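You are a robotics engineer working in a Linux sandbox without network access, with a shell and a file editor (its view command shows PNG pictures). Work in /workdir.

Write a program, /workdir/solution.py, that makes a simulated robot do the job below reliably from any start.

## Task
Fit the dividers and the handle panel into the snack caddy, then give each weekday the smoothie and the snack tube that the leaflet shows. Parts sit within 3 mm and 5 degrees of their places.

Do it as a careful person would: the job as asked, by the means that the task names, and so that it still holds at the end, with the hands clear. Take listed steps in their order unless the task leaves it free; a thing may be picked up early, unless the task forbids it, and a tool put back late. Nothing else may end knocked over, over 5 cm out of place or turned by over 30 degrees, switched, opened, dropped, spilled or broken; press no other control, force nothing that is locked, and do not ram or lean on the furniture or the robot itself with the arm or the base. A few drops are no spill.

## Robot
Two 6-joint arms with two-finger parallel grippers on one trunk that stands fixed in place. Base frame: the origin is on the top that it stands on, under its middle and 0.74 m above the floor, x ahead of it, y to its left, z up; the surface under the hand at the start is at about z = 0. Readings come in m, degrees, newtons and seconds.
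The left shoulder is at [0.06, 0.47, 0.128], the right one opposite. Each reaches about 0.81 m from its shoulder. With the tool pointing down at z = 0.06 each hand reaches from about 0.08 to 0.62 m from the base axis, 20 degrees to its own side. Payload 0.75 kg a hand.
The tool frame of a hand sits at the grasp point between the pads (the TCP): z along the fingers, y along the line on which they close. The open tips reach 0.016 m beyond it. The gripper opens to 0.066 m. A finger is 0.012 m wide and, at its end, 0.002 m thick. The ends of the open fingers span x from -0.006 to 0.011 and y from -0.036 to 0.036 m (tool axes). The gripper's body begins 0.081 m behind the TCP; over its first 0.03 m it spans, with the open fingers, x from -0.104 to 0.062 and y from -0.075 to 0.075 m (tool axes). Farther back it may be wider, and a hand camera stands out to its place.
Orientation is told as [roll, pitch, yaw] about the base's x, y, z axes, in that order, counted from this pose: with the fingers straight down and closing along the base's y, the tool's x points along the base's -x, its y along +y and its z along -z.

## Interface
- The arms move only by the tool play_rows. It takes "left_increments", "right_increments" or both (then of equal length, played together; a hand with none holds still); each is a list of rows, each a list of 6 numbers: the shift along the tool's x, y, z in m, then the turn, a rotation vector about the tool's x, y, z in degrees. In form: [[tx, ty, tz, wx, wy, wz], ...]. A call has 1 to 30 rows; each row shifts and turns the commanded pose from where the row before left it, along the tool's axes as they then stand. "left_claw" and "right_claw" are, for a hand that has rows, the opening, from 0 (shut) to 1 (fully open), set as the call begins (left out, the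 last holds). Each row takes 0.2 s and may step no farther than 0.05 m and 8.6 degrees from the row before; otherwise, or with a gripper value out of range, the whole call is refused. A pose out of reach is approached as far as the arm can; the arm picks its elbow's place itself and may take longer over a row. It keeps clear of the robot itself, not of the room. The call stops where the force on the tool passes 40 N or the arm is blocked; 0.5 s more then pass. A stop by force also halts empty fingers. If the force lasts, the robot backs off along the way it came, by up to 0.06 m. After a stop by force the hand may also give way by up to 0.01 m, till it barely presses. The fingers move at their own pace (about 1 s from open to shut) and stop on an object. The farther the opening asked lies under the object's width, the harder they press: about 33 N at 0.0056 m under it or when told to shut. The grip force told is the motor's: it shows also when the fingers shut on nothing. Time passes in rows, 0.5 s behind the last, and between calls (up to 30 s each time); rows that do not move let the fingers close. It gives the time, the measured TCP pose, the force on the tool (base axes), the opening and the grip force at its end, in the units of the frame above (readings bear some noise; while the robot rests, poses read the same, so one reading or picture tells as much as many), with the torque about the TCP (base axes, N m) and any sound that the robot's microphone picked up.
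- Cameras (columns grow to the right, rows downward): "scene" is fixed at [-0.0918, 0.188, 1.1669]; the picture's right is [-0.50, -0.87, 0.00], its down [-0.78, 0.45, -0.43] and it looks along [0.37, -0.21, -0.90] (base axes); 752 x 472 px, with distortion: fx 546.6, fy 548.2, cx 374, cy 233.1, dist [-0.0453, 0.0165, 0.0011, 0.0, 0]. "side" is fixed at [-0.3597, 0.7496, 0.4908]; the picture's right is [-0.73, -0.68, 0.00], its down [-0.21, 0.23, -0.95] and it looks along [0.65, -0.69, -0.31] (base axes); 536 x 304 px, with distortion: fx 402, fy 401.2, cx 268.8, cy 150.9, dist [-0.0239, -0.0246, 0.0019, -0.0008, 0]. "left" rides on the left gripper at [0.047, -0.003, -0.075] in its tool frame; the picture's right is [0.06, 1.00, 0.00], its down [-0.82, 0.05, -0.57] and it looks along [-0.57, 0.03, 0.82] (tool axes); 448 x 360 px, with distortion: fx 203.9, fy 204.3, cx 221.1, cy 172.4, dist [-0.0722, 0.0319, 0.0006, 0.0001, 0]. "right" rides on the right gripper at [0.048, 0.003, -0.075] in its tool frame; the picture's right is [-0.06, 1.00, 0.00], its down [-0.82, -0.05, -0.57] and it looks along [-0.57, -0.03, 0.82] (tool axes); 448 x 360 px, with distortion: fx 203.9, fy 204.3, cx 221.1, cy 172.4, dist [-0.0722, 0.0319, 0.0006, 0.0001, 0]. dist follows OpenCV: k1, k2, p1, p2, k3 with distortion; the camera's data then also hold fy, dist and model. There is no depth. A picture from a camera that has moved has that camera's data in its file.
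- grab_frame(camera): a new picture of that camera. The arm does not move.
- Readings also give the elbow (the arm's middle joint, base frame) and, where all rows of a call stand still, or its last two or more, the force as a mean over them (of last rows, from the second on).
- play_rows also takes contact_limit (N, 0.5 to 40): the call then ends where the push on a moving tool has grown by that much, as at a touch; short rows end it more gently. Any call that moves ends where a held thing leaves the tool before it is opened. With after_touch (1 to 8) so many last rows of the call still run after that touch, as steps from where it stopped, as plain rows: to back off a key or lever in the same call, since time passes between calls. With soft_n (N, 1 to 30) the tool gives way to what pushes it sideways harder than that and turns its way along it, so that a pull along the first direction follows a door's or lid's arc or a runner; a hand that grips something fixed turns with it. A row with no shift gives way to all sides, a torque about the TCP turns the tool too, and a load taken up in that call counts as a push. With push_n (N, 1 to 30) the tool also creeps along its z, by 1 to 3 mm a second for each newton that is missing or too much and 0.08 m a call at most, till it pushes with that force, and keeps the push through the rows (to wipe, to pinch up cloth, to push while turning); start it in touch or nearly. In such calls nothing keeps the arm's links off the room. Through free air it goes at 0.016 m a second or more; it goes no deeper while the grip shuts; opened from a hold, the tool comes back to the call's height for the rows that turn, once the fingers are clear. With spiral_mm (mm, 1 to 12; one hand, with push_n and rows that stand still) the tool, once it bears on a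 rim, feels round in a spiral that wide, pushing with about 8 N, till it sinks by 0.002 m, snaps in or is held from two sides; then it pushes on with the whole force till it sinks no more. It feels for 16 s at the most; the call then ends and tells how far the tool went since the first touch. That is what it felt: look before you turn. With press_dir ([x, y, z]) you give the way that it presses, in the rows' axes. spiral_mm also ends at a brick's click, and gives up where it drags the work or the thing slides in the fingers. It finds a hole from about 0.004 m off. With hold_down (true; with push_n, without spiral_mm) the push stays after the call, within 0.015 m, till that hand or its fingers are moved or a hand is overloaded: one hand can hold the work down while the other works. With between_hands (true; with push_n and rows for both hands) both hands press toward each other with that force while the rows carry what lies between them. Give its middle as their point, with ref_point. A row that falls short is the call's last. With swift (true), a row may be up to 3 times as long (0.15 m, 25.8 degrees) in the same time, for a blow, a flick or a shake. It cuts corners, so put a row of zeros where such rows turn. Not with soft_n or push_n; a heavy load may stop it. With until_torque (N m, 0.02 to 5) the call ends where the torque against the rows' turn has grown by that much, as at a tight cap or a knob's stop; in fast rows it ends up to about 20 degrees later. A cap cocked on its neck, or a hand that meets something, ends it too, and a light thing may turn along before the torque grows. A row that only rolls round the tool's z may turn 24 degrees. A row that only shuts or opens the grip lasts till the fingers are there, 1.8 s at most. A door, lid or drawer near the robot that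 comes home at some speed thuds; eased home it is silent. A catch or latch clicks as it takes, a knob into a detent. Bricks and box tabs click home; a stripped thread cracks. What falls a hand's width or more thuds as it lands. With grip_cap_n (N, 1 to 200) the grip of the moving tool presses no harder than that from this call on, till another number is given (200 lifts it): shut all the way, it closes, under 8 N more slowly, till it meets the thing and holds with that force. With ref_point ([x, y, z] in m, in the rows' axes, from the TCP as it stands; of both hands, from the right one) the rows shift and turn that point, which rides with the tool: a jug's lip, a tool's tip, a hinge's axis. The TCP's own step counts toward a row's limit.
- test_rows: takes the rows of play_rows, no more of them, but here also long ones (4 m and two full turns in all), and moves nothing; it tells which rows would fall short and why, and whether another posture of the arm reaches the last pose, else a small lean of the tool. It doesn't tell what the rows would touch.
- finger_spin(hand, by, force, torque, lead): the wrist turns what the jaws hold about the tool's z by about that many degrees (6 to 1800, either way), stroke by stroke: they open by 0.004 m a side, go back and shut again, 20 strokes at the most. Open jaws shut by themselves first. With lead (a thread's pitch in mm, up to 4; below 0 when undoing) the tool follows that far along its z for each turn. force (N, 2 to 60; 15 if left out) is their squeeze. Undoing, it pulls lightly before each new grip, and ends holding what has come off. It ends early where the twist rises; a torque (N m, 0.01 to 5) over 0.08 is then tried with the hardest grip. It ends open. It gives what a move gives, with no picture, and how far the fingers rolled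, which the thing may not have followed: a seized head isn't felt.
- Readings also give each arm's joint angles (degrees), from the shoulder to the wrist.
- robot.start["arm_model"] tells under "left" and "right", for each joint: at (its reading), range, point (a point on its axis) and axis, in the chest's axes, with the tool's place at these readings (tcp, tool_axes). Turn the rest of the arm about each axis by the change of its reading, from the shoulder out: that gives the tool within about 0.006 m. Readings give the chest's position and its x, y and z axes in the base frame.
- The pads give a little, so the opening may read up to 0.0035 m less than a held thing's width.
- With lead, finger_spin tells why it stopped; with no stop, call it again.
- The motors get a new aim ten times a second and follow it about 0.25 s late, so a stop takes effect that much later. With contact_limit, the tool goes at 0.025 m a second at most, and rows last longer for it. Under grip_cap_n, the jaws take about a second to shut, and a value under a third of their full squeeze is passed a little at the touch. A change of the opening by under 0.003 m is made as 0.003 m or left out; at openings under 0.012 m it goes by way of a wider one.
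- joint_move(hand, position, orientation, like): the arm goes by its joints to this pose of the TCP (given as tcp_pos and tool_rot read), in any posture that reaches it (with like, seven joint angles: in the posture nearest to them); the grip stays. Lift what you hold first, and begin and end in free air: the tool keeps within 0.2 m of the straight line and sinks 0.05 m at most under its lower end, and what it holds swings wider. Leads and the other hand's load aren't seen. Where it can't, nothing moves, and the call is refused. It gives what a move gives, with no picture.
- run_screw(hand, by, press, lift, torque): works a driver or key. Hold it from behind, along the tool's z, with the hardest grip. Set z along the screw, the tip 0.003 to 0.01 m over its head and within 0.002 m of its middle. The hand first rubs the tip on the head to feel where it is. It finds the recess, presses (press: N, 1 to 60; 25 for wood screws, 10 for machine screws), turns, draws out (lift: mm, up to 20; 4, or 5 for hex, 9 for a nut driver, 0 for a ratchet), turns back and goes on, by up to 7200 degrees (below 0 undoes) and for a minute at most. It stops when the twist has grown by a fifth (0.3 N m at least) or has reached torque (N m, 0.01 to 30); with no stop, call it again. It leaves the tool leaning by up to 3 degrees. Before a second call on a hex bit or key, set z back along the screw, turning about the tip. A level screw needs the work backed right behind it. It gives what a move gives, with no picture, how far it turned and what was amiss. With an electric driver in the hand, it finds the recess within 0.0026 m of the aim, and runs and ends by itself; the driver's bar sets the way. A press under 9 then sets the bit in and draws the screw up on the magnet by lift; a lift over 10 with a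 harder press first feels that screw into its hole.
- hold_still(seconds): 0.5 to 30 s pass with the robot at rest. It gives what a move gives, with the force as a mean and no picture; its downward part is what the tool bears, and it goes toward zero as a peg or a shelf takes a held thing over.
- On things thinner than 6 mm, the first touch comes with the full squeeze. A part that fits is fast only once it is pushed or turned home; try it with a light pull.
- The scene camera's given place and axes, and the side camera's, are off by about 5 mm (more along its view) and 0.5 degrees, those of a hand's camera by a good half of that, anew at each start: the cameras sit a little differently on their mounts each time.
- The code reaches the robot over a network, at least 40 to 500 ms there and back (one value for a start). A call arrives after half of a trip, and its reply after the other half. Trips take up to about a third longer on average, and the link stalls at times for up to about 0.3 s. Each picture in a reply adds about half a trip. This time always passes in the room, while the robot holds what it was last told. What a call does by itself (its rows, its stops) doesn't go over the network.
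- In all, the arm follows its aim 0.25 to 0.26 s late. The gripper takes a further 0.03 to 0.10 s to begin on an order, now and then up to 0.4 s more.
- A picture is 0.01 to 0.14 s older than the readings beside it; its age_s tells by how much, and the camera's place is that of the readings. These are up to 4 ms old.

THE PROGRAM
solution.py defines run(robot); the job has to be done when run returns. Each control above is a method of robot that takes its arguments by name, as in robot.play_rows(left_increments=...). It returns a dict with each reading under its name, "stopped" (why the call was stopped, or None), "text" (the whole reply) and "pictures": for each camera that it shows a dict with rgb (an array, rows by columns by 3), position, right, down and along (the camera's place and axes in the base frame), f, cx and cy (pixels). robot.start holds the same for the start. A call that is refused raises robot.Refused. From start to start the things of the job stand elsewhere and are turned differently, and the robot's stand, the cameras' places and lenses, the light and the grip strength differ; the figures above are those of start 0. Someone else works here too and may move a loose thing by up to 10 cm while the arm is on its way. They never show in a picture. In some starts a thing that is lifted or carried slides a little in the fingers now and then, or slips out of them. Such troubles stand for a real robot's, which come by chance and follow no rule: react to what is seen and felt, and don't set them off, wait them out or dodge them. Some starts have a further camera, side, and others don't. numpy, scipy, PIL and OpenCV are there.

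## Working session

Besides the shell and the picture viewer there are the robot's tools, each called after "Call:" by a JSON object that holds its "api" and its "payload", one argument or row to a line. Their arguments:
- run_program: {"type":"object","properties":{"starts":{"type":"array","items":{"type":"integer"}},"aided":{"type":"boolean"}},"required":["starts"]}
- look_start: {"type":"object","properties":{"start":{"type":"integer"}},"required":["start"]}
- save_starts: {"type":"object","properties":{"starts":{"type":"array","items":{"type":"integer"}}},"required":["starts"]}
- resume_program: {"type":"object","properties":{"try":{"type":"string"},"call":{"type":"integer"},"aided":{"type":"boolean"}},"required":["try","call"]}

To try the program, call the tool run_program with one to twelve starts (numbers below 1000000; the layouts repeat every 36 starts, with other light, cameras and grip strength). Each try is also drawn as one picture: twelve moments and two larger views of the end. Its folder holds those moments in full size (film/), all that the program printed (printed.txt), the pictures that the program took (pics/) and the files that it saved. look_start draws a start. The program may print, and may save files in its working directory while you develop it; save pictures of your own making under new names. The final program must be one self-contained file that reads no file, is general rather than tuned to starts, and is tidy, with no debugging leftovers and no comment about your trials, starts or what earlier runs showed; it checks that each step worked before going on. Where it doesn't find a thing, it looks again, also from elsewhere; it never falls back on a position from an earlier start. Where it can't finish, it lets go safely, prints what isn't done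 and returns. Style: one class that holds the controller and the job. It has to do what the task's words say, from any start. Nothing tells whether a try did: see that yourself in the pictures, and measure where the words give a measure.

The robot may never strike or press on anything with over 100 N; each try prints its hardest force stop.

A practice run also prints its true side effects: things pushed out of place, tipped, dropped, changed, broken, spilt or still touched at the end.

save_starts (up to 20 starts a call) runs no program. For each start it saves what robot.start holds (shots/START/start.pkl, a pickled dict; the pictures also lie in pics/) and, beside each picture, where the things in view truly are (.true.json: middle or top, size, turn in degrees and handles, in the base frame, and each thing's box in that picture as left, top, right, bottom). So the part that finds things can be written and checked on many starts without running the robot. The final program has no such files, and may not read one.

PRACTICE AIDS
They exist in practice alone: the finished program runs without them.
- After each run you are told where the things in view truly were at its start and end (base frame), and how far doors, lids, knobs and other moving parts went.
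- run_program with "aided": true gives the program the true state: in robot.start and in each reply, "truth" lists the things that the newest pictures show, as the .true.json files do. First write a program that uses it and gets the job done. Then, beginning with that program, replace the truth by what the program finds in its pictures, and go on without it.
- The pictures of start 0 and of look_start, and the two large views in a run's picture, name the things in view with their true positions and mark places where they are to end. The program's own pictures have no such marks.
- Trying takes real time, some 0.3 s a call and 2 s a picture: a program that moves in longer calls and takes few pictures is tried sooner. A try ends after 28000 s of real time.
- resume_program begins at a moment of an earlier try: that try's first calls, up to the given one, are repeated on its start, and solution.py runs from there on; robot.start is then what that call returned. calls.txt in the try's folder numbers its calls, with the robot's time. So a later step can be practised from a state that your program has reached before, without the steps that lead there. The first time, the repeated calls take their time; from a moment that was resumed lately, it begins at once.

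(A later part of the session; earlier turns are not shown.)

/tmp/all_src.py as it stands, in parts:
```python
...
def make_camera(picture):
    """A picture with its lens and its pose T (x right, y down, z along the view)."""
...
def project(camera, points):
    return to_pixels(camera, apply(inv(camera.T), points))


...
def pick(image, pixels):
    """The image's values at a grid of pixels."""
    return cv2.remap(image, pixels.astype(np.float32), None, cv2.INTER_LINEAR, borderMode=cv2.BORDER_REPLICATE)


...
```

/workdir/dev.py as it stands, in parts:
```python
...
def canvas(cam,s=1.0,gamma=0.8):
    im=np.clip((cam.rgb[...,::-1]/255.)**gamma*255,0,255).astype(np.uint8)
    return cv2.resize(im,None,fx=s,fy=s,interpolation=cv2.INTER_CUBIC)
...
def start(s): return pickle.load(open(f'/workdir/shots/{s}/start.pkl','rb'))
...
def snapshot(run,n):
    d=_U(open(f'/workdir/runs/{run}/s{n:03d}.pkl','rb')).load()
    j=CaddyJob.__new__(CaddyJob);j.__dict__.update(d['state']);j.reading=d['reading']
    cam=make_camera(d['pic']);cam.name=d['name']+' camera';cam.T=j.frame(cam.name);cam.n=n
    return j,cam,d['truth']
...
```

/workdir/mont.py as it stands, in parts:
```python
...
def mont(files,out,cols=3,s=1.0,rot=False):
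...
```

```bash
cd /workdir && cat src/60_parts.py exp/dbg.py exp/e2.py dev.py mk.sh
```

```text
    # ------------------------------------------------------------ moving the caddy

    def wall_grips(self):
        """Tool poses, in the caddy's axes, that pinch one of its walls; the better ones first."""
        middle = WIDTH - (WALL + PAD) / 2
        spots = [(x, side * middle, 0) for x in (0, -0.05, 0.05) for side in (-1, 1)]
        spots += [(side * (LENGTH - WIDTH + middle), y, 90) for y in (-0.026, 0.026) for side in (-1, 1)]
        return [tool_pose((x, y, RIM - 0.008), yaw + flip, lean) for lean in (0, 15, 30, 45) for x, y, yaw in spots
                for flip in (0, 180)]

    def shift_caddy(self, goal):
        """Pinches a wall and slides the caddy to the goal (x, y, yaw)."""
        start = self.x[SLOT["caddy"]].copy()
        stations = [flat_pose(*station) for station in np.linspace(start, goal, 7)]
        points = self.obstacles("caddy")
        for grip in self.wall_grips():
            for hand, arm in self.arms.items():
                ways = [reach(arm.chain, station @ grip, 5) for station in stations]
                if all(q is not None for q in ways) and abs(np.diff(ways, axis=0)).max() < 60 \
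                        and reach(arm.chain, raised(stations[0] @ grip, 0.05)) is not None \
                        and gripper_gap(stations[0] @ grip, 0.03, points) > 0.003:
                    return self.drag(hand, grip, goal)
        return False

    def drag(self, hand, grip, goal):
        arm = self.arms[hand]
        self.travel(hand, raised(self.frame("caddy") @ grip, 0.05), 0.03)
        if not self.look_at("caddy", self.snap(hand)):
            return False
        self.settle(hand, raised(self.frame("caddy") @ grip, 0.035), 0.0015)
        self.move(hand, self.frame("caddy") @ grip)
        if self.grip(hand, 0) < 0.004:
            return False
        start, way = self.x[SLOT["caddy"]].copy(), [self.joints(hand)]
        count = int(max(np.linalg.norm((goal - start)[:2]) / 0.008, abs(goal[2] - start[2]) / 3)) + 2
        for station in np.linspace(start, goal, count)[1:]:
            way.append(solve(arm.chain, flat_pose(*station) @ grip, way[-1]))
        self.follow(hand, way[1:], free=False)
        T = self.frame(hand) @ inv(grip)
        self.doubt("caddy", (0.005, 0.005, 4), (*T[:2, 3], goal[2] + wrap(bearing(T[:, 0]) - goal[2])))
        self.grip(hand, 0.03)
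        self.move(hand, raised(self.frame(hand), 0.05))
        return self.look_at("caddy", self.snap(hand))

    # ------------------------------------------------------------ dividers and panel

    def plate_grips(self, part):
        """Tool poses, in the part's axes, that pinch it by its faces."""
        if part.size is PANEL:
            return [tool_pose((0, 0, PANEL.height - 0.008) + TIP * 0.6 * rot("y", -lean)[:, 2], 0, lean) for lean in (0, 10, 20, 30)]
        return [tool_pose((-0.012, 0, DIVIDER.height - 0.02) + TIP * 0.6 * rot("y", -lean)[:, 2], 0, lean) for lean in (10, 20, 30)]

    def seat_plan(self, part, seat, caddy):
        """The best grip, and the seat turned to suit it, with which the left arm reaches a seat; or None."""
        chain, plans = self.arms["left"].chain, []
        for grip in self.plate_grips(part):
            for turned in (seat, seat @ flat_pose(0, 0, 180)):
                ends = [solve(chain, raised(caddy @ turned @ grip, height)) for height in (0, RIM + 0.01)]
                room = min(joint_room(chain, q) for q in ends)
                if room > 4:
                    plans.append((min(room, 25) - 0.5 * tilt(grip @ pose(rotation=DOWN)), grip, turned))
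        return max(plans, key=lambda plan: plan[0])[1:] if plans else None

    def post_observer(self):
        """Puts the right hand's camera where it sees the faces of both the dividers and the panel."""
        chain, (x, y, yaw) = self.arms["right"].chain, self.x[SLOT["caddy"]]
        ahead, points = bearing((x, y) - chain.shoulder[:2]), self.obstacles()
        for azimuth in sorted(yaw + np.add.outer([0, 90, 180, 270], [30, 45, 60]).ravel(), key=lambda a: abs(wrap(a - ahead))):
            T = self.viewpoint("right", (x, y, 0.07), azimuth, 36, 0.33)
            if reach(chain, T) is not None and gripper_gap(T, FULL_OPENING, points) > 0.02:
                return self.travel("right", T, FULL_OPENING)

    def pick_plate(self, part, grip):
        hand, arm = "left", self.arms["left"]
        points = self.obstacles(part)
        options = [part.T @ flat_pose(0, 0, flip) for flip in (0, 180)]
        options = [T for T in options if reach(arm.chain, self.frame(part.on) @ T @ grip) is not None]
        self.attend(part, np.zeros(6), T=max(options, key=lambda T: gripper_gap(self.frame(part.on) @ T @ grip, 0.025, points)))
        self.travel(hand, raised(self.place(part) @ grip, 0.05), 0.025)
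        self.look_at("rack", self.snap(hand))
        self.settle(hand, raised(self.place(part) @ grip, 0.03), 0.002)
        self.look_at("rack", self.snap(hand))
        self.move(hand, self.place(part) @ grip)
        self.settle(hand, self.place(part) @ grip, 0.0012)
        width = self.grip(hand, 0)
        askew = untwist(inv(self.frame(hand) @ inv(grip)) @ self.place(part))
        self.attend(part, (0.002, 0.0002, 0.002, 0.2, 1.5, 0.25), hand, inv(grip) @ twist(askew * [1, 0, 1, 0, 1, 0]))
        self.move(hand, raised(self.frame(hand), 0.03), 0.008, free=False)
        return width

    def over(self, hand, seat, height):
        """The tool pose that puts the held thing that high over its seat in the caddy."""
        return raised(self.frame("caddy") @ seat, height) @ inv(self.place(self.held(hand))) @ self.frame(hand)

    def watch(self, names):
        """Looks at the caddy and at the plate in focus."""
        self.doubt("caddy", (0.001, 0.001, 0.5))
        self.doubt("focus", (0.002, 0.0001, 0.002, 0.1, 3, 0.1))
        for name in names:
            camera = self.snap(name)
            self.look_at("caddy", camera)
            if name == "right":
                self.look_at_focus(camera)

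    def heights(self, part, seat):
        """How high the two lower corners of a plate are over its seat."""
        corners = [(side * part.size.length, 0, 0) for side in (-1, 1)]
        return apply(inv(self.frame("caddy") @ seat) @ self.place(part), corners)[:, 2]

    def seat_plate(self, part, seat):
        hand = "left"
        depth = RIM - FLOOR
        self.travel(hand, self.over(hand, seat, depth + 0.014))
        for attempt in range(6):
            self.watch(HANDS)
            self.settle(hand, self.over(hand, seat, depth + 0.005))
            self.watch(HANDS)
            self.settle(hand, self.over(hand, seat, depth + 0.004))
            self.move(hand, self.over(hand, seat, depth - 0.009), 0.002, free=False)
            self.watch(["right"])
            self.log("heights", self.heights(part, seat) * 1e3)
            if self.heights(part, seat).max() < depth - 0.004:
                break
            self.move(hand, raised(self.frame(hand), 0.014), free=False)
        self.move(hand, self.over(hand, seat, -0.002), 0.004, free=False)
        self.watch(["right"])
        self.log("heights", self.heights(part, seat) * 1e3)
        self.grip(hand, 0.02)
        self.attend(part, np.zeros(6), "caddy", seat)
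        self.move(hand, raised(self.frame(hand), 0.05))

    def assembly_place(self):
        """The nearest place for the caddy at which the left arm reaches all seats."""
        now = self.x[SLOT["caddy"]]
        shifts = np.array([(x, y, yaw) for x in np.arange(-0.15, 0.06, 0.015) for y in np.arange(-0.03, 0.16, 0.015)
                           for yaw in np.arange(-90, 91, 10.0)])
        points = np.vstack([self.room, apply(self.frame("rack"), edge_points(rack_shape()))])
        points = points[points[:, 2] < 0.03]
        for shift in sorted(shifts, key=lambda s: np.linalg.norm(s * [1, 1, 0.0015])):
            if all(self.seat_plan(part, seat, flat_pose(*now + shift)) for part, seat in zip(self.parts[::-1], SEATS[::-1])) \
                    and all((abs(apply(inv(flat_pose(*now + shift * share)), points))[:, :2] - (LENGTH, WIDTH)).max(1).min() > 0.008 * share
                            for share in (1, 0.75, 0.5, 0.25)):
                return now + shift


import pickle, time
np.set_printoptions(precision=2,suppress=True,linewidth=200)
def _overlay(cam,sight,x,s=1.5):
    im=np.clip((cam.rgb[...,::-1]/255.)**0.75*255,0,255).astype(np.uint8)
    im=cv2.resize(im,None,fx=s,fy=s,interpolation=cv2.INTER_CUBIC)
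    sample_edges(sight,x);o,st=colour_steps(cam,sight.pixels,sight.normals,sight.polarity,3)
    for p,m in zip(sight.pixels,(st*np.exp(-0.5*(o/0.9)**2)).max(1)):
        cv2.circle(im,tuple((((p+0.5)*s-0.5)*8).astype(int)),6,(0,255,0) if m>0.4 else (0,0,255),-1,cv2.LINE_AA,3)
    return im
class Dbg(CaddyJob):
    n=0;verbose=True;truth=None
    def log(self,*a): print('%5.0f'%self.reading['time_s'],*a,flush=True,file=open('log.txt','a'))
    def snap(self,name):
        r=self.robot.grab_frame(camera=name);self.truth=r.get('truth')
        class R:
            def grab_frame(s,camera): return r
        robot,self.robot=self.robot,R()
        c=super().snap(name);self.robot=robot
        self.n+=1;c.n=self.n
        pickle.dump(dict(pic=r['pictures'][name],name=name,truth=self.truth,state={k:v for k,v in self.__dict__.items() if k not in('robot','reading')},reading={k:v for k,v in self.reading.items() if k not in('pictures',)}),open('s%03d.pkl'%self.n,'wb'))
        return c
    def observe(self,camera,shape,where,cover=None,*a,**k):
        before=inv(self.frame(camera.name))@where(self.x)
        fit=super().observe(camera,shape,where,cover,*a,**k)
        after=inv(self.frame(camera.name))@where(self.x)
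        d=untwist(inv(before)@after)
        self.log('  obs',camera.n,camera.name,'score %.2f sup %d'%(fit.score,fit.support) if fit else 'FAILED',(d[:3]*1e3).round(1),d[3:].round(1))
        cv2.imwrite('o%03d_%d.jpg'%(camera.n,len(shape.edges)),_overlay(camera,make_sight(camera,shape,lambda v:after,cover),np.zeros(1)))
        return fit
    def follow(self,hand,way,*a,**k):
        T=forward(self.arms[hand].chain,way[-1]);e=self.joints(hand)-self.arms[hand].q
        A=self.arms[hand];q0=A.q.copy();lead=A.lead.copy()
        ok=super().follow(hand,way,*a,**k)
        pickle.dump(dict(h=hand,q0=q0,q=A.q,goal=way[-1]-e,c=solve(A.chain,A.command,A.q),sense=getattr(A,'sense',0),lead=lead,free=k.get('free',True),held=bool(self.held(hand)),chain=A.chain,n=len(way)),open('moves.pkl','ab'))
        N=forward(self.arms[hand].chain,self.arms[hand].q+e)
        if self.verbose or not ok: self.log('  go',hand,len(way),(T[:3,3]*1e3).round(0),'miss',((N[:3,3]-T[:3,3])*1e3).round(1),untwist(inv(T)@N)[3:].round(1),'F',self.reading[hand+'_wrist_force'],'' if ok else self.reading['stopped'])
        return ok
    def grip(self,hand,*a,**k):
        w=super().grip(hand,*a,**k);self.log('  grip',a,k,'->',w,self.reading[hand+'_grip_force']);return w

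def run(robot):
    j=Dbg(robot)
    for h in HANDS:
        j.anchor(h);j.park(h);j.calibrate(h)
    cam=j.snap('scene')
    j.doubt('caddy',(0,0,0),(2,2,0));j.doubt('rack',(0,0,0),(2,2,0))
    j.find('rack',cam);j.find('caddy',cam)
    j.log('caddy',j.x[SLOT['caddy']],'rack',j.x[SLOT['rack']])
    for k in range(3):
        goal=j.assembly_place();j.log('goal',goal-j.x[SLOT['caddy']])
        if np.linalg.norm((goal-j.x[SLOT['caddy']])*[1,1,0.0015])<0.004: break
        goal=goal+np.r_[0.012*(j.arms['left'].chain.shoulder[:2]-goal[:2])/0.5,0]
        j.log('shift',bool(j.shift_caddy(goal)),j.x[SLOT['caddy']]-goal)
    tr=[t for t in j.robot.grab_frame(camera='scene')['truth'] if t['name'].split()[-1] in('tube','smoothie')]
    ch=j.arms['right'].chain
    j.grip('right',0.066)
    for k,t in enumerate(tr):
        c=np.array(t['centre']);az=bearing(c[:2]-ch.shoulder[:2])
        for T in [j.viewpoint('right',c+[0,0,0.02],az+d,el,0.2) for el in ((50,65,80) if k%2 else (75,)) for d in(0,30,-30)]:
            if reach(ch,T) is not None and np.hypot(*(T[:2,3]-ch.shoulder[:2]))>0.19 and T[1,3]>-0.52 and T[2,3]>0.14 and T[0,3]<0.42:
                j.travel('right',T);j.snap('right');break
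    j.post_observer()
    for part,seat in zip(j.parts,SEATS):
        grip,turned=j.seat_plan(part,seat,j.frame('caddy'))
        j.log('PICK',j.pick_plate(part,grip))
        j.log('SEAT');j.seat_plate(part,turned)
    j.park('left')
    j.log('offsets',j.x[SLOT['left']],j.arms['left'].lead.T)
import os;os.environ["OMP_NUM_THREADS"]="1";os.environ["OPENBLAS_NUM_THREADS"]="1"
import glob
open('/tmp/all_src.py','w').write(''.join(open(f).read() for f in sorted(glob.glob('/workdir/src/[0-8]*.py'))))
exec(compile(open('/tmp/all_src.py').read(),'/tmp/all_src.py','exec'))
import pickle,json,time,sys
from mont import mont
cv2.setNumThreads(1)
np.set_printoptions(precision=3,suppress=True,linewidth=200)
def canvas(cam,s=1.0,gamma=0.8):
    im=np.clip((cam.rgb[...,::-1]/255.)**gamma*255,0,255).astype(np.uint8)
    return cv2.resize(im,None,fx=s,fy=s,interpolation=cv2.INTER_CUBIC)
def show(sights,x,s=1.0,im=None):
    cam=sights[0].camera
    if im is None: im=canvas(cam,s)
    for si in sights:
        if si.camera is not cam: continue
        sample_edges(si,x);o,st=colour_steps(cam,si.pixels,si.normals,si.polarity,3)
        for p,m in zip(si.pixels,(st*np.exp(-0.5*(o/0.9)**2)).max(1)):
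            cv2.circle(im,tuple((((p+0.5)*s-0.5)*8).astype(int)),6 if s<2 else 8,(0,255,0) if m>0.4 else (0,0,255),-1,cv2.LINE_AA,3)
    return im
def readpose(r,h): return pose(r[h+'_tcp_pos'],Rotation.from_euler('xyz',r[h+'_tool_rot'],degrees=True).as_matrix()@DOWN)
def start(s): return pickle.load(open(f'/workdir/shots/{s}/start.pkl','rb'))
def truth(s): return json.load(open(f'/workdir/shots/{s}/pics/000_scene.true.json'))['things']
class _U(pickle.Unpickler):
    def find_class(s,m,n): return globals()[n] if m in('__main__','<run_path>') else super().find_class(m,n)
def snapshot(run,n):
    d=_U(open(f'/workdir/runs/{run}/s{n:03d}.pkl','rb')).load()
    j=CaddyJob.__new__(CaddyJob);j.__dict__.update(d['state']);j.reading=d['reading']
    cam=make_camera(d['pic']);cam.name=d['name']+' camera';cam.T=j.frame(cam.name);cam.n=n
    return j,cam,d['truth']
def stream(f):
    F=open(f,'rb')
    while 1:
        try: yield pickle.load(F)
        except EOFError: return
#!/bin/bash
# ./mk.sh [exp file]  builds solution.py from src/*.py (+ an experiment that overrides run)
cd /workdir; cat src/[0-9]*.py $1 > solution.py; python3 -m py_compile solution.py && wc -l solution.py
```

View /workdir/start0/pics/000_scene.png

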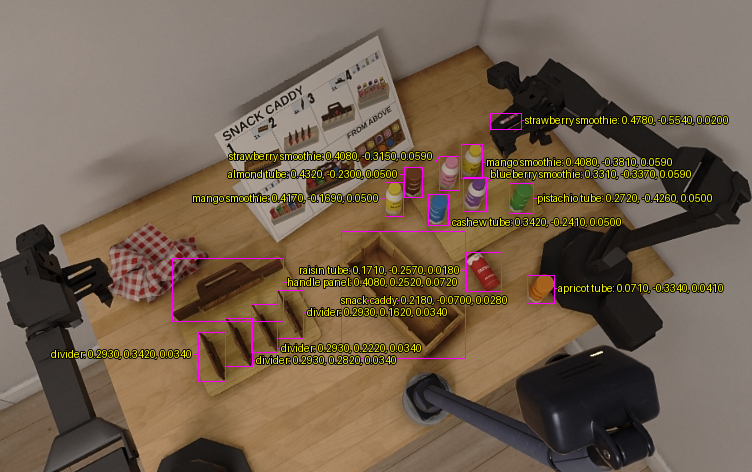

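```bash
cd /workdir && cat mont.py; ls shots | wc -l; ls runs; python3 - <<'E'
import json
t=json.load(open('shots/7/pics/000_scene.true.json'))
print(t.keys())
for x in t['things']: print(x)
E
```

```text
import cv2,numpy as np,sys,os
def mont(files,out,cols=3,s=1.0,rot=False):
    ims=[]
    for f in files:
        im=cv2.imread(f) if isinstance(f,str) else f
        if rot: im=im[::-1,::-1].copy()
        if s!=1: im=cv2.resize(im,None,fx=s,fy=s,interpolation=cv2.INTER_CUBIC if s>1 else cv2.INTER_AREA)
        if isinstance(f,str): cv2.putText(im,os.path.basename(f)[:-4],(4,14),0,0.5,(0,255,255),1)
        ims.append(im)
    h=max(i.shape[0] for i in ims);w=max(i.shape[1] for i in ims)
    ims=[np.pad(i,((0,h-i.shape[0]),(0,w-i.shape[1]),(0,0))) for i in ims]
    while len(ims)%cols: ims.append(np.zeros_like(ims[0]))
    cv2.imwrite(out,np.vstack([np.hstack(ims[i:i+cols]) for i in range(0,len(ims),cols)]))
if __name__=='__main__':
    mont(sys.argv[4:],sys.argv[1],int(sys.argv[2]),float(sys.argv[3]))
36
003_start0
004_start0
005_start1
005_start13
005_start2
006_start1
007_start1
007_start2
007_start3
008_start1
008_start2
009_start0
010_start2
010_start3
010_start5
010_start7
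011_start10
011_start13
011_start2
011_start7
012_start7
013_start7
dict_keys(['time_s', 'things'])
{'name': 'snack caddy', 'centre': [0.296, -0.058, 0.028], 'size': [0.264, 0.116, 0.056], 'yaw': -18.0, 'tilt': 0, 'foot_top_z': [0.0, 0.056], 'box': [358, 148, 425, 279]}
{'name': 'divider', 'centre': [0.231, 0.334, 0.034], 'size': [0.103, 0.004, 0.049], 'yaw': 21.0, 'tilt': 0, 'foot_top_z': [0.009, 0.058], 'box': [205, 293, 244, 334]}
{'name': 'divider', 'centre': [0.252, 0.278, 0.034], 'size': [0.103, 0.004, 0.049], 'yaw': 21.0, 'tilt': 0, 'foot_top_z': [0.009, 0.058], 'box': [228, 272, 266, 313]}
{'name': 'divider', 'centre': [0.274, 0.222, 0.034], 'size': [0.103, 0.004, 0.049], 'yaw': 21.0, 'tilt': 0, 'foot_top_z': [0.009, 0.058], 'box': [250, 252, 288, 293]}
{'name': 'divider', 'centre': [0.296, 0.167, 0.034], 'size': [0.103, 0.004, 0.049], 'yaw': 21.0, 'tilt': 0, 'foot_top_z': [0.009, 0.058], 'box': [272, 232, 309, 273]}
{'name': 'handle panel', 'centre': [0.37, 0.292, 0.072], 'size': [0.25, 0.006, 0.125], 'yaw': -69.0, 'tilt': 0, 'foot_top_z': [0.009, 0.134], 'box': [171, 199, 270, 287]}
{'name': 'strawberry smoothie', 'centre': [0.408, -0.315, 0.059], 'size': [0.039, 0.039, 0.1], 'yaw': -105.0, 'tilt': 0, 'foot_top_z': [0.009, 0.109], 'box': [467, 102, 491, 138]}
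{'name': 'mango smoothie', 'centre': [0.333, -0.249, 0.059], 'size': [0.039, 0.039, 0.1], 'yaw': -96.0, 'tilt': 0, 'foot_top_z': [0.009, 0.109], 'box': [454, 144, 478, 177]}
{'name': 'blueberry smoothie', 'centre': [0.466, -0.153, 0.019], 'size': [0.039, 0.039, 0.1], 'yaw': 175.0, 'tilt': 90, 'foot_top_z': [-0.004, 0.042], 'box': [376, 117, 424, 144]}
{'name': 'strawberry smoothie', 'centre': [0.385, -0.451, 0.059], 'size': [0.039, 0.039, 0.1], 'yaw': -3.0, 'tilt': 0, 'foot_top_z': [0.009, 0.109], 'box': [524, 91, 544, 125]}
{'name': 'mango smoothie', 'centre': [0.408, -0.381, 0.059], 'size': [0.039, 0.039, 0.1], 'yaw': -69.0, 'tilt': 0, 'foot_top_z': [0.009, 0.109], 'box': [492, 92, 518, 127]}
{'name': 'raisin tube', 'centre': [0.116, -0.327, 0.041], 'size': [0.037, 0.037, 0.082], 'yaw': 108.0, 'tilt': 0, 'foot_top_z': [0.0, 0.082], 'box': [529, 226, 559, 253]}
{'name': 'pistachio tube', 'centre': [0.296, -0.419, 0.05], 'size': [0.037, 0.037, 0.082], 'yaw': 9.0, 'tilt': 0, 'foot_top_z': [0.009, 0.091], 'box': [530, 132, 559, 164]}
{'name': 'apricot tube', 'centre': [0.17, -0.31, 0.041], 'size': [0.037, 0.037, 0.082], 'yaw': -9.0, 'tilt': 0, 'foot_top_z': [0.0, 0.082], 'box': [511, 206, 539, 233]}
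{'name': 'cashew tube', 'centre': [0.333, -0.315, 0.05], 'size': [0.037, 0.037, 0.082], 'yaw': -100.0, 'tilt': 0, 'foot_top_z': [0.009, 0.091], 'box': [482, 134, 506, 166]}
{'name': 'almond tube', 'centre': [0.248, -0.23, 0.05], 'size': [0.037, 0.037, 0.082], 'yaw': 58.0, 'tilt': 0, 'foot_top_z': [0.009, 0.091], 'box': [463, 185, 488, 214]}
```

```bash
cd /workdir && cat > t14.py <<'E'
from dev import *
ims=[]
for run in ('011_start2','011_start10','011_start13'):
    for n in (5,7,9,11):
        j,c,t=snapshot(run,n); ims.append(canvas(c,1,0.9))
mont(ims,'v/a.jpg',4)
ims=[]
for s in (1,2,3,5,7,10,13,20,22):
    c=make_camera(start(s)['pictures']['scene']); ims.append(canvas(c,0.85,0.9))
mont(ims,'v/b.jpg',3)
E
python3 t14.py
```

```text
(no output)
```

View /workdir/v/a.jpg

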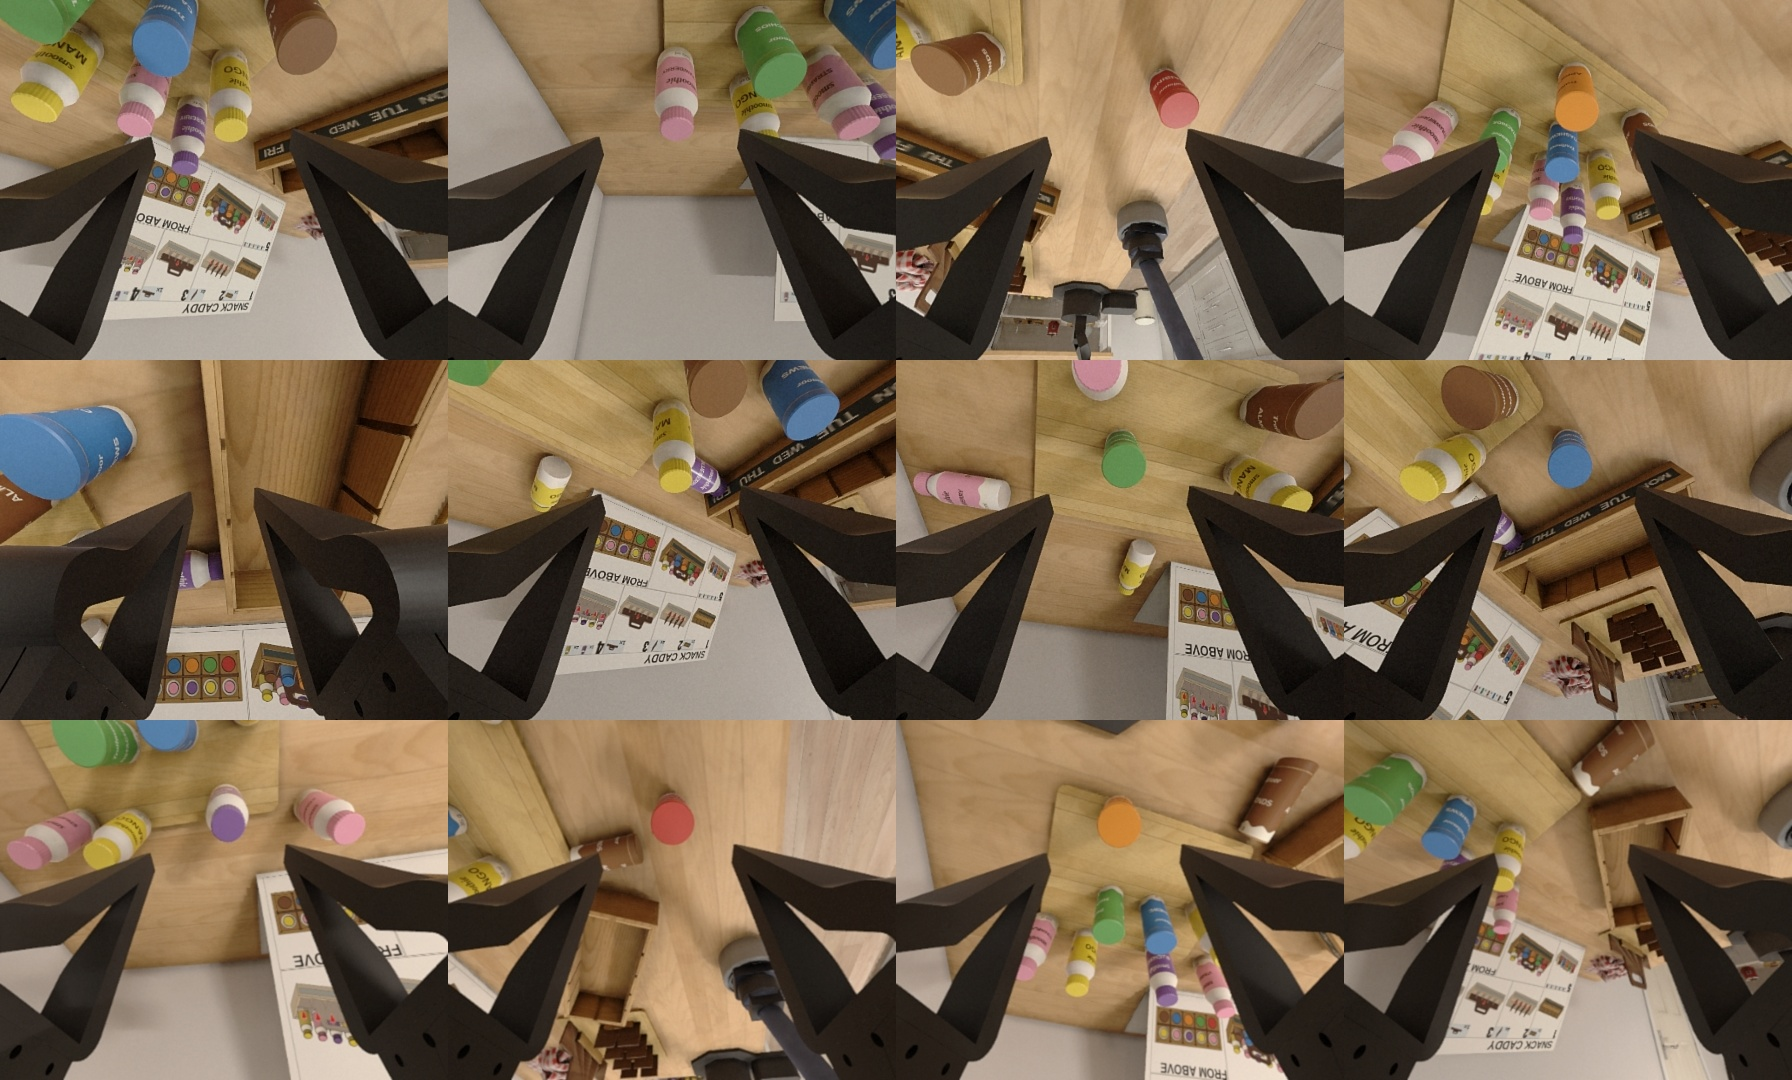

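View /workdir/v/b.jpg

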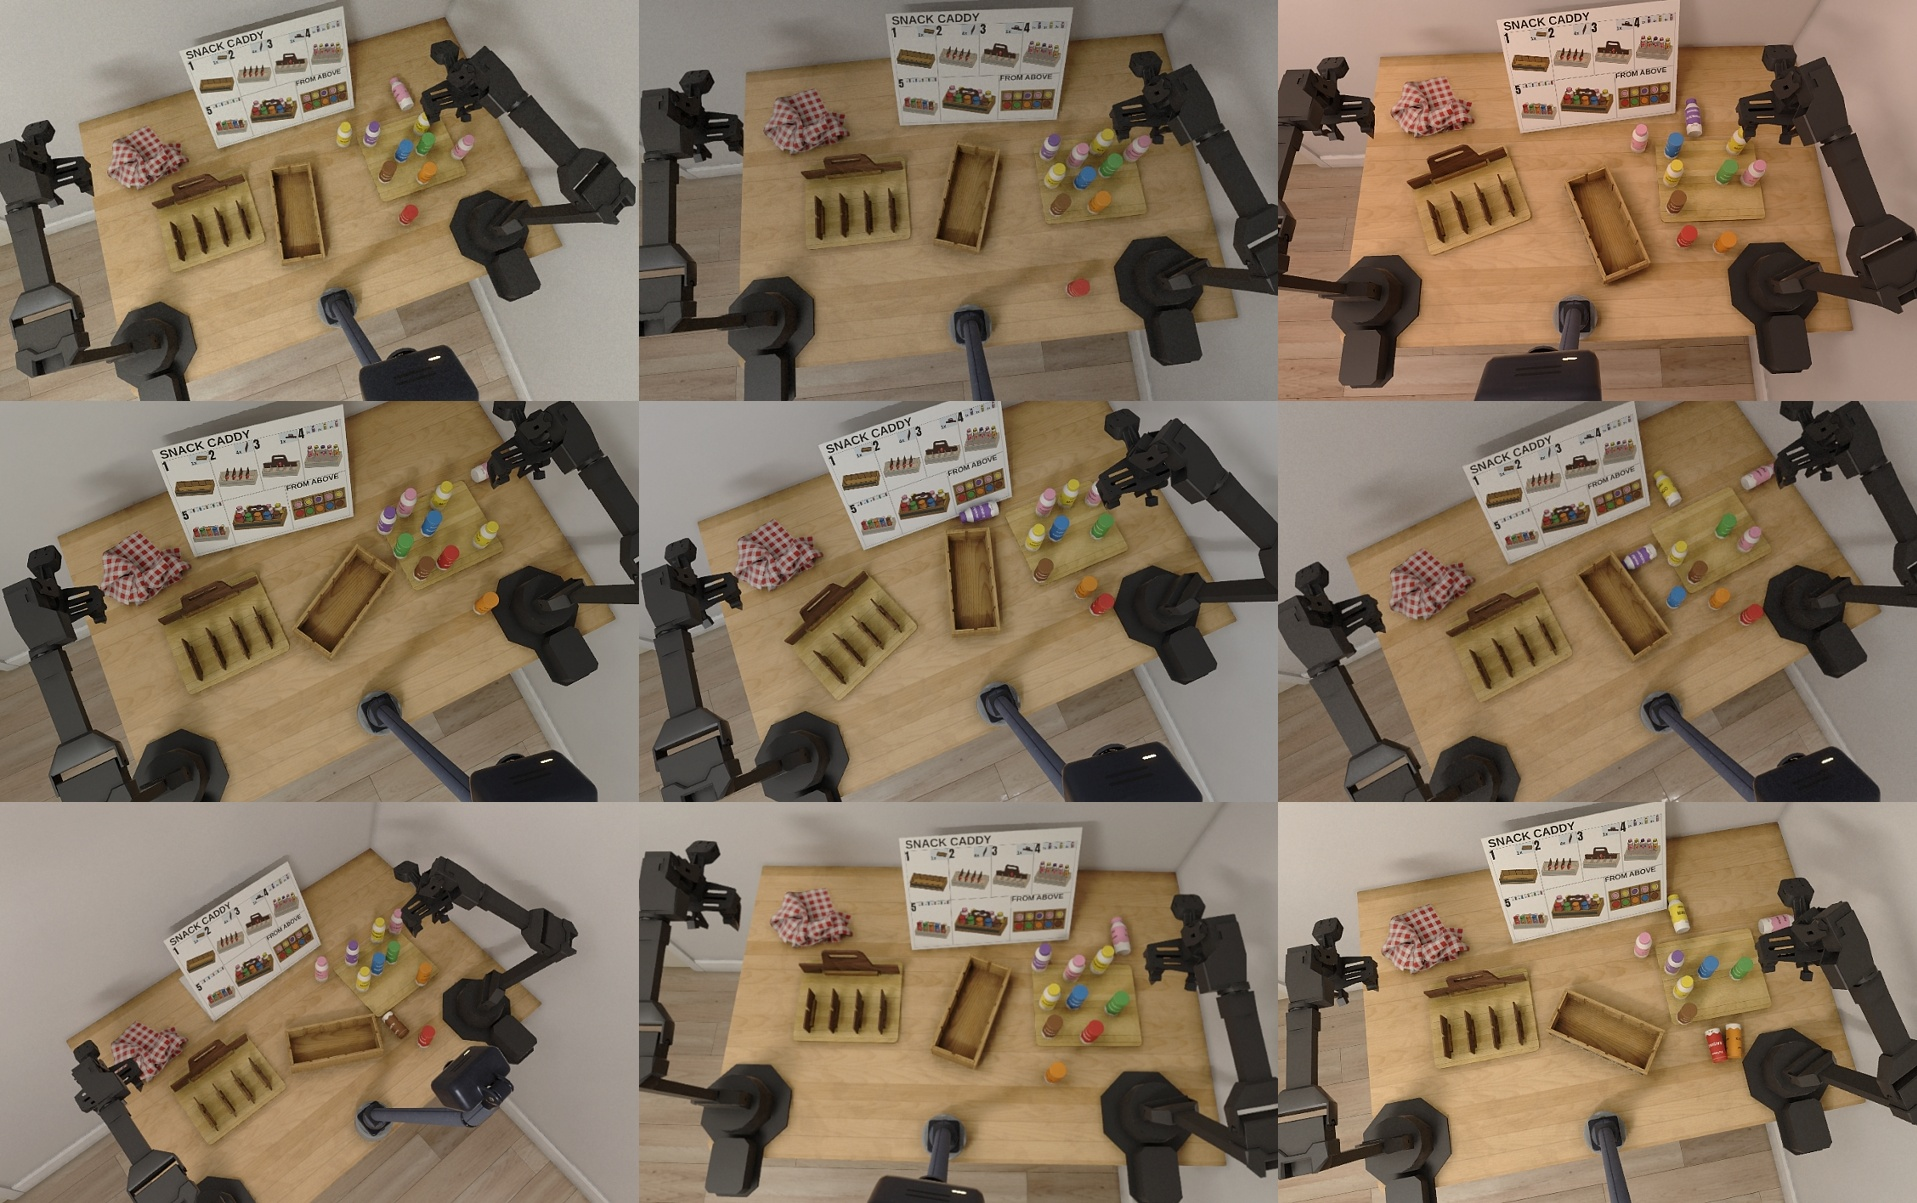

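```bash
cd /workdir && cat > t15.py <<'E'
from dev import *
ims=[]
for s in (0,1,3,7,10,13,20,22,25,28,31,34):
    c=make_camera(start(s)['pictures']['scene'])
    xs=np.arange(0.85,-0.2,-0.0028);ys=np.arange(0.72,-0.8,-0.0028)
    Y,X=np.meshgrid(ys,xs)
    im=pick(canvas(c),project(c,np.dstack([X,Y,0*X])))
    for y in (-0.6,-0.7,0): 
        u=int((0.72-y)/0.0028);im[::4,u]=(255,255,0)
    for x in (0.7,0.6,0): 
        v=int((0.85-x)/0.0028);im[v,::4]=(255,255,0)
    cv2.putText(im,str(s),(4,20),0,0.7,(0,255,255),2)
    ims.append(im)
mont(ims,'v/a.jpg',3)
E
python3 t15.py; python3 - <<'E'
import json
for s in range(36):
    t=json.load(open(f'/workdir/shots/{s}/pics/000_scene.true.json'))['things']
    c=[x for x in t if x['name']=='snack caddy'][0]
    print(s,c['centre'][:2],c['yaw'],'|',[(x['name'][:5],*x['centre'],x['yaw']) for x in t if x['tilt']>5])
E
```

```text
0 [0.218, -0.07] 13.0 | [('straw', 0.478, -0.554, 0.02, 3.0), ('raisi', 0.171, -0.257, 0.018, -91.0)]
1 [0.267, 0.021] 170.0 | [('straw', 0.52, -0.391, 0.02, 93.0)]
2 [0.309, -0.027] -18.0 | []
3 [0.22, -0.078] -160.0 | [('blueb', 0.507, -0.323, 0.019, -91.0)]
4 [0.241, -0.002] -23.0 | [('straw', 0.321, -0.559, 0.019, 176.0)]
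5 [0.27, -0.041] 118.0 | [('straw', 0.437, -0.558, 0.019, 3.0)]
6 [0.251, -0.002] -178.0 | [('straw', 0.331, -0.553, 0.019, -2.0)]
7 [0.296, -0.058] -18.0 | [('blueb', 0.466, -0.153, 0.019, 175.0)]
8 [0.308, -0.01] 10.0 | [('straw', 0.345, -0.55, 0.02, -179.0)]
9 [0.219, -0.058] 50.0 | [('straw', 0.199, -0.555, 0.019, 178.0)]
10 [0.274, -0.041] 6.0 | [('blueb', 0.37, -0.14, 0.02, -178.0), ('straw', 0.427, -0.563, 0.019, 3.0), ('mango', 0.514, -0.312, 0.019, 89.0)]
11 [0.231, -0.055] 8.0 | []
12 [0.244, -0.039] -136.0 | [('straw', 0.402, -0.555, 0.02, 3.0)]
13 [0.239, -0.056] 63.0 | [('almon', 0.172, -0.238, 0.018, -87.0)]
14 [0.264, -0.044] -36.0 | [('straw', 0.429, -0.549, 0.019, 2.0)]
15 [0.244, -0.027] -37.0 | []
16 [0.298, -0.029] 145.0 | []
17 [0.22, -0.003] 168.0 | []
18 [0.234, 0.017] 169.0 | [('straw', 0.343, -0.55, 0.02, 0.0), ('apric', 0.178, -0.286, 0.018, 74.0)]
19 [0.275, -0.042] -79.0 | [('blueb', 0.507, -0.29, 0.02, -92.0)]
20 [0.304, -0.06] 160.0 | [('straw', 0.524, -0.453, 0.019, 94.0)]
21 [0.348, -0.049] -58.0 | []
22 [0.234, -0.045] -124.0 | [('straw', 0.438, -0.554, 0.019, 2.0), ('mango', 0.513, -0.295, 0.02, -87.0), ('raisi', 0.153, -0.31, 0.018, 92.0), ('apric', 0.157, -0.356, 0.018, -104.0)]
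23 [0.297, -0.059] 7.0 | [('straw', 0.515, -0.306, 0.019, 91.0)]
24 [0.278, -0.043] 67.0 | [('pista', 0.445, -0.15, 0.018, -11.0)]
25 [0.235, -0.043] -176.0 | [('straw', 0.311, -0.555, 0.019, 1.0)]
26 [0.286, -0.015] -156.0 | [('mango', 0.508, -0.39, 0.02, -91.0)]
27 [0.288, -0.076] 179.0 | [('straw', 0.364, -0.559, 0.019, -4.0), ('mango', 0.515, -0.422, 0.019, 89.0)]
28 [0.252, -0.066] -29.0 | []
29 [0.241, 0.011] 172.0 | [('straw', 0.355, -0.559, 0.019, -4.0)]
30 [0.243, -0.075] -179.0 | [('straw', 0.253, -0.552, 0.019, 176.0)]
31 [0.231, -0.008] 22.0 | []
32 [0.267, -0.049] 79.0 | [('straw', 0.235, -0.546, 0.02, -3.0), ('mango', 0.513, -0.378, 0.02, 89.0)]
33 [0.281, -0.052] -105.0 | [('straw', 0.325, -0.562, 0.019, 175.0)]
34 [0.333, -0.042] -99.0 | [('straw', 0.411, -0.547, 0.02, -1.0)]
35 [0.276, -0.044] -24.0 | [('straw', 0.335, -0.548, 0.019, 175.0)]
```

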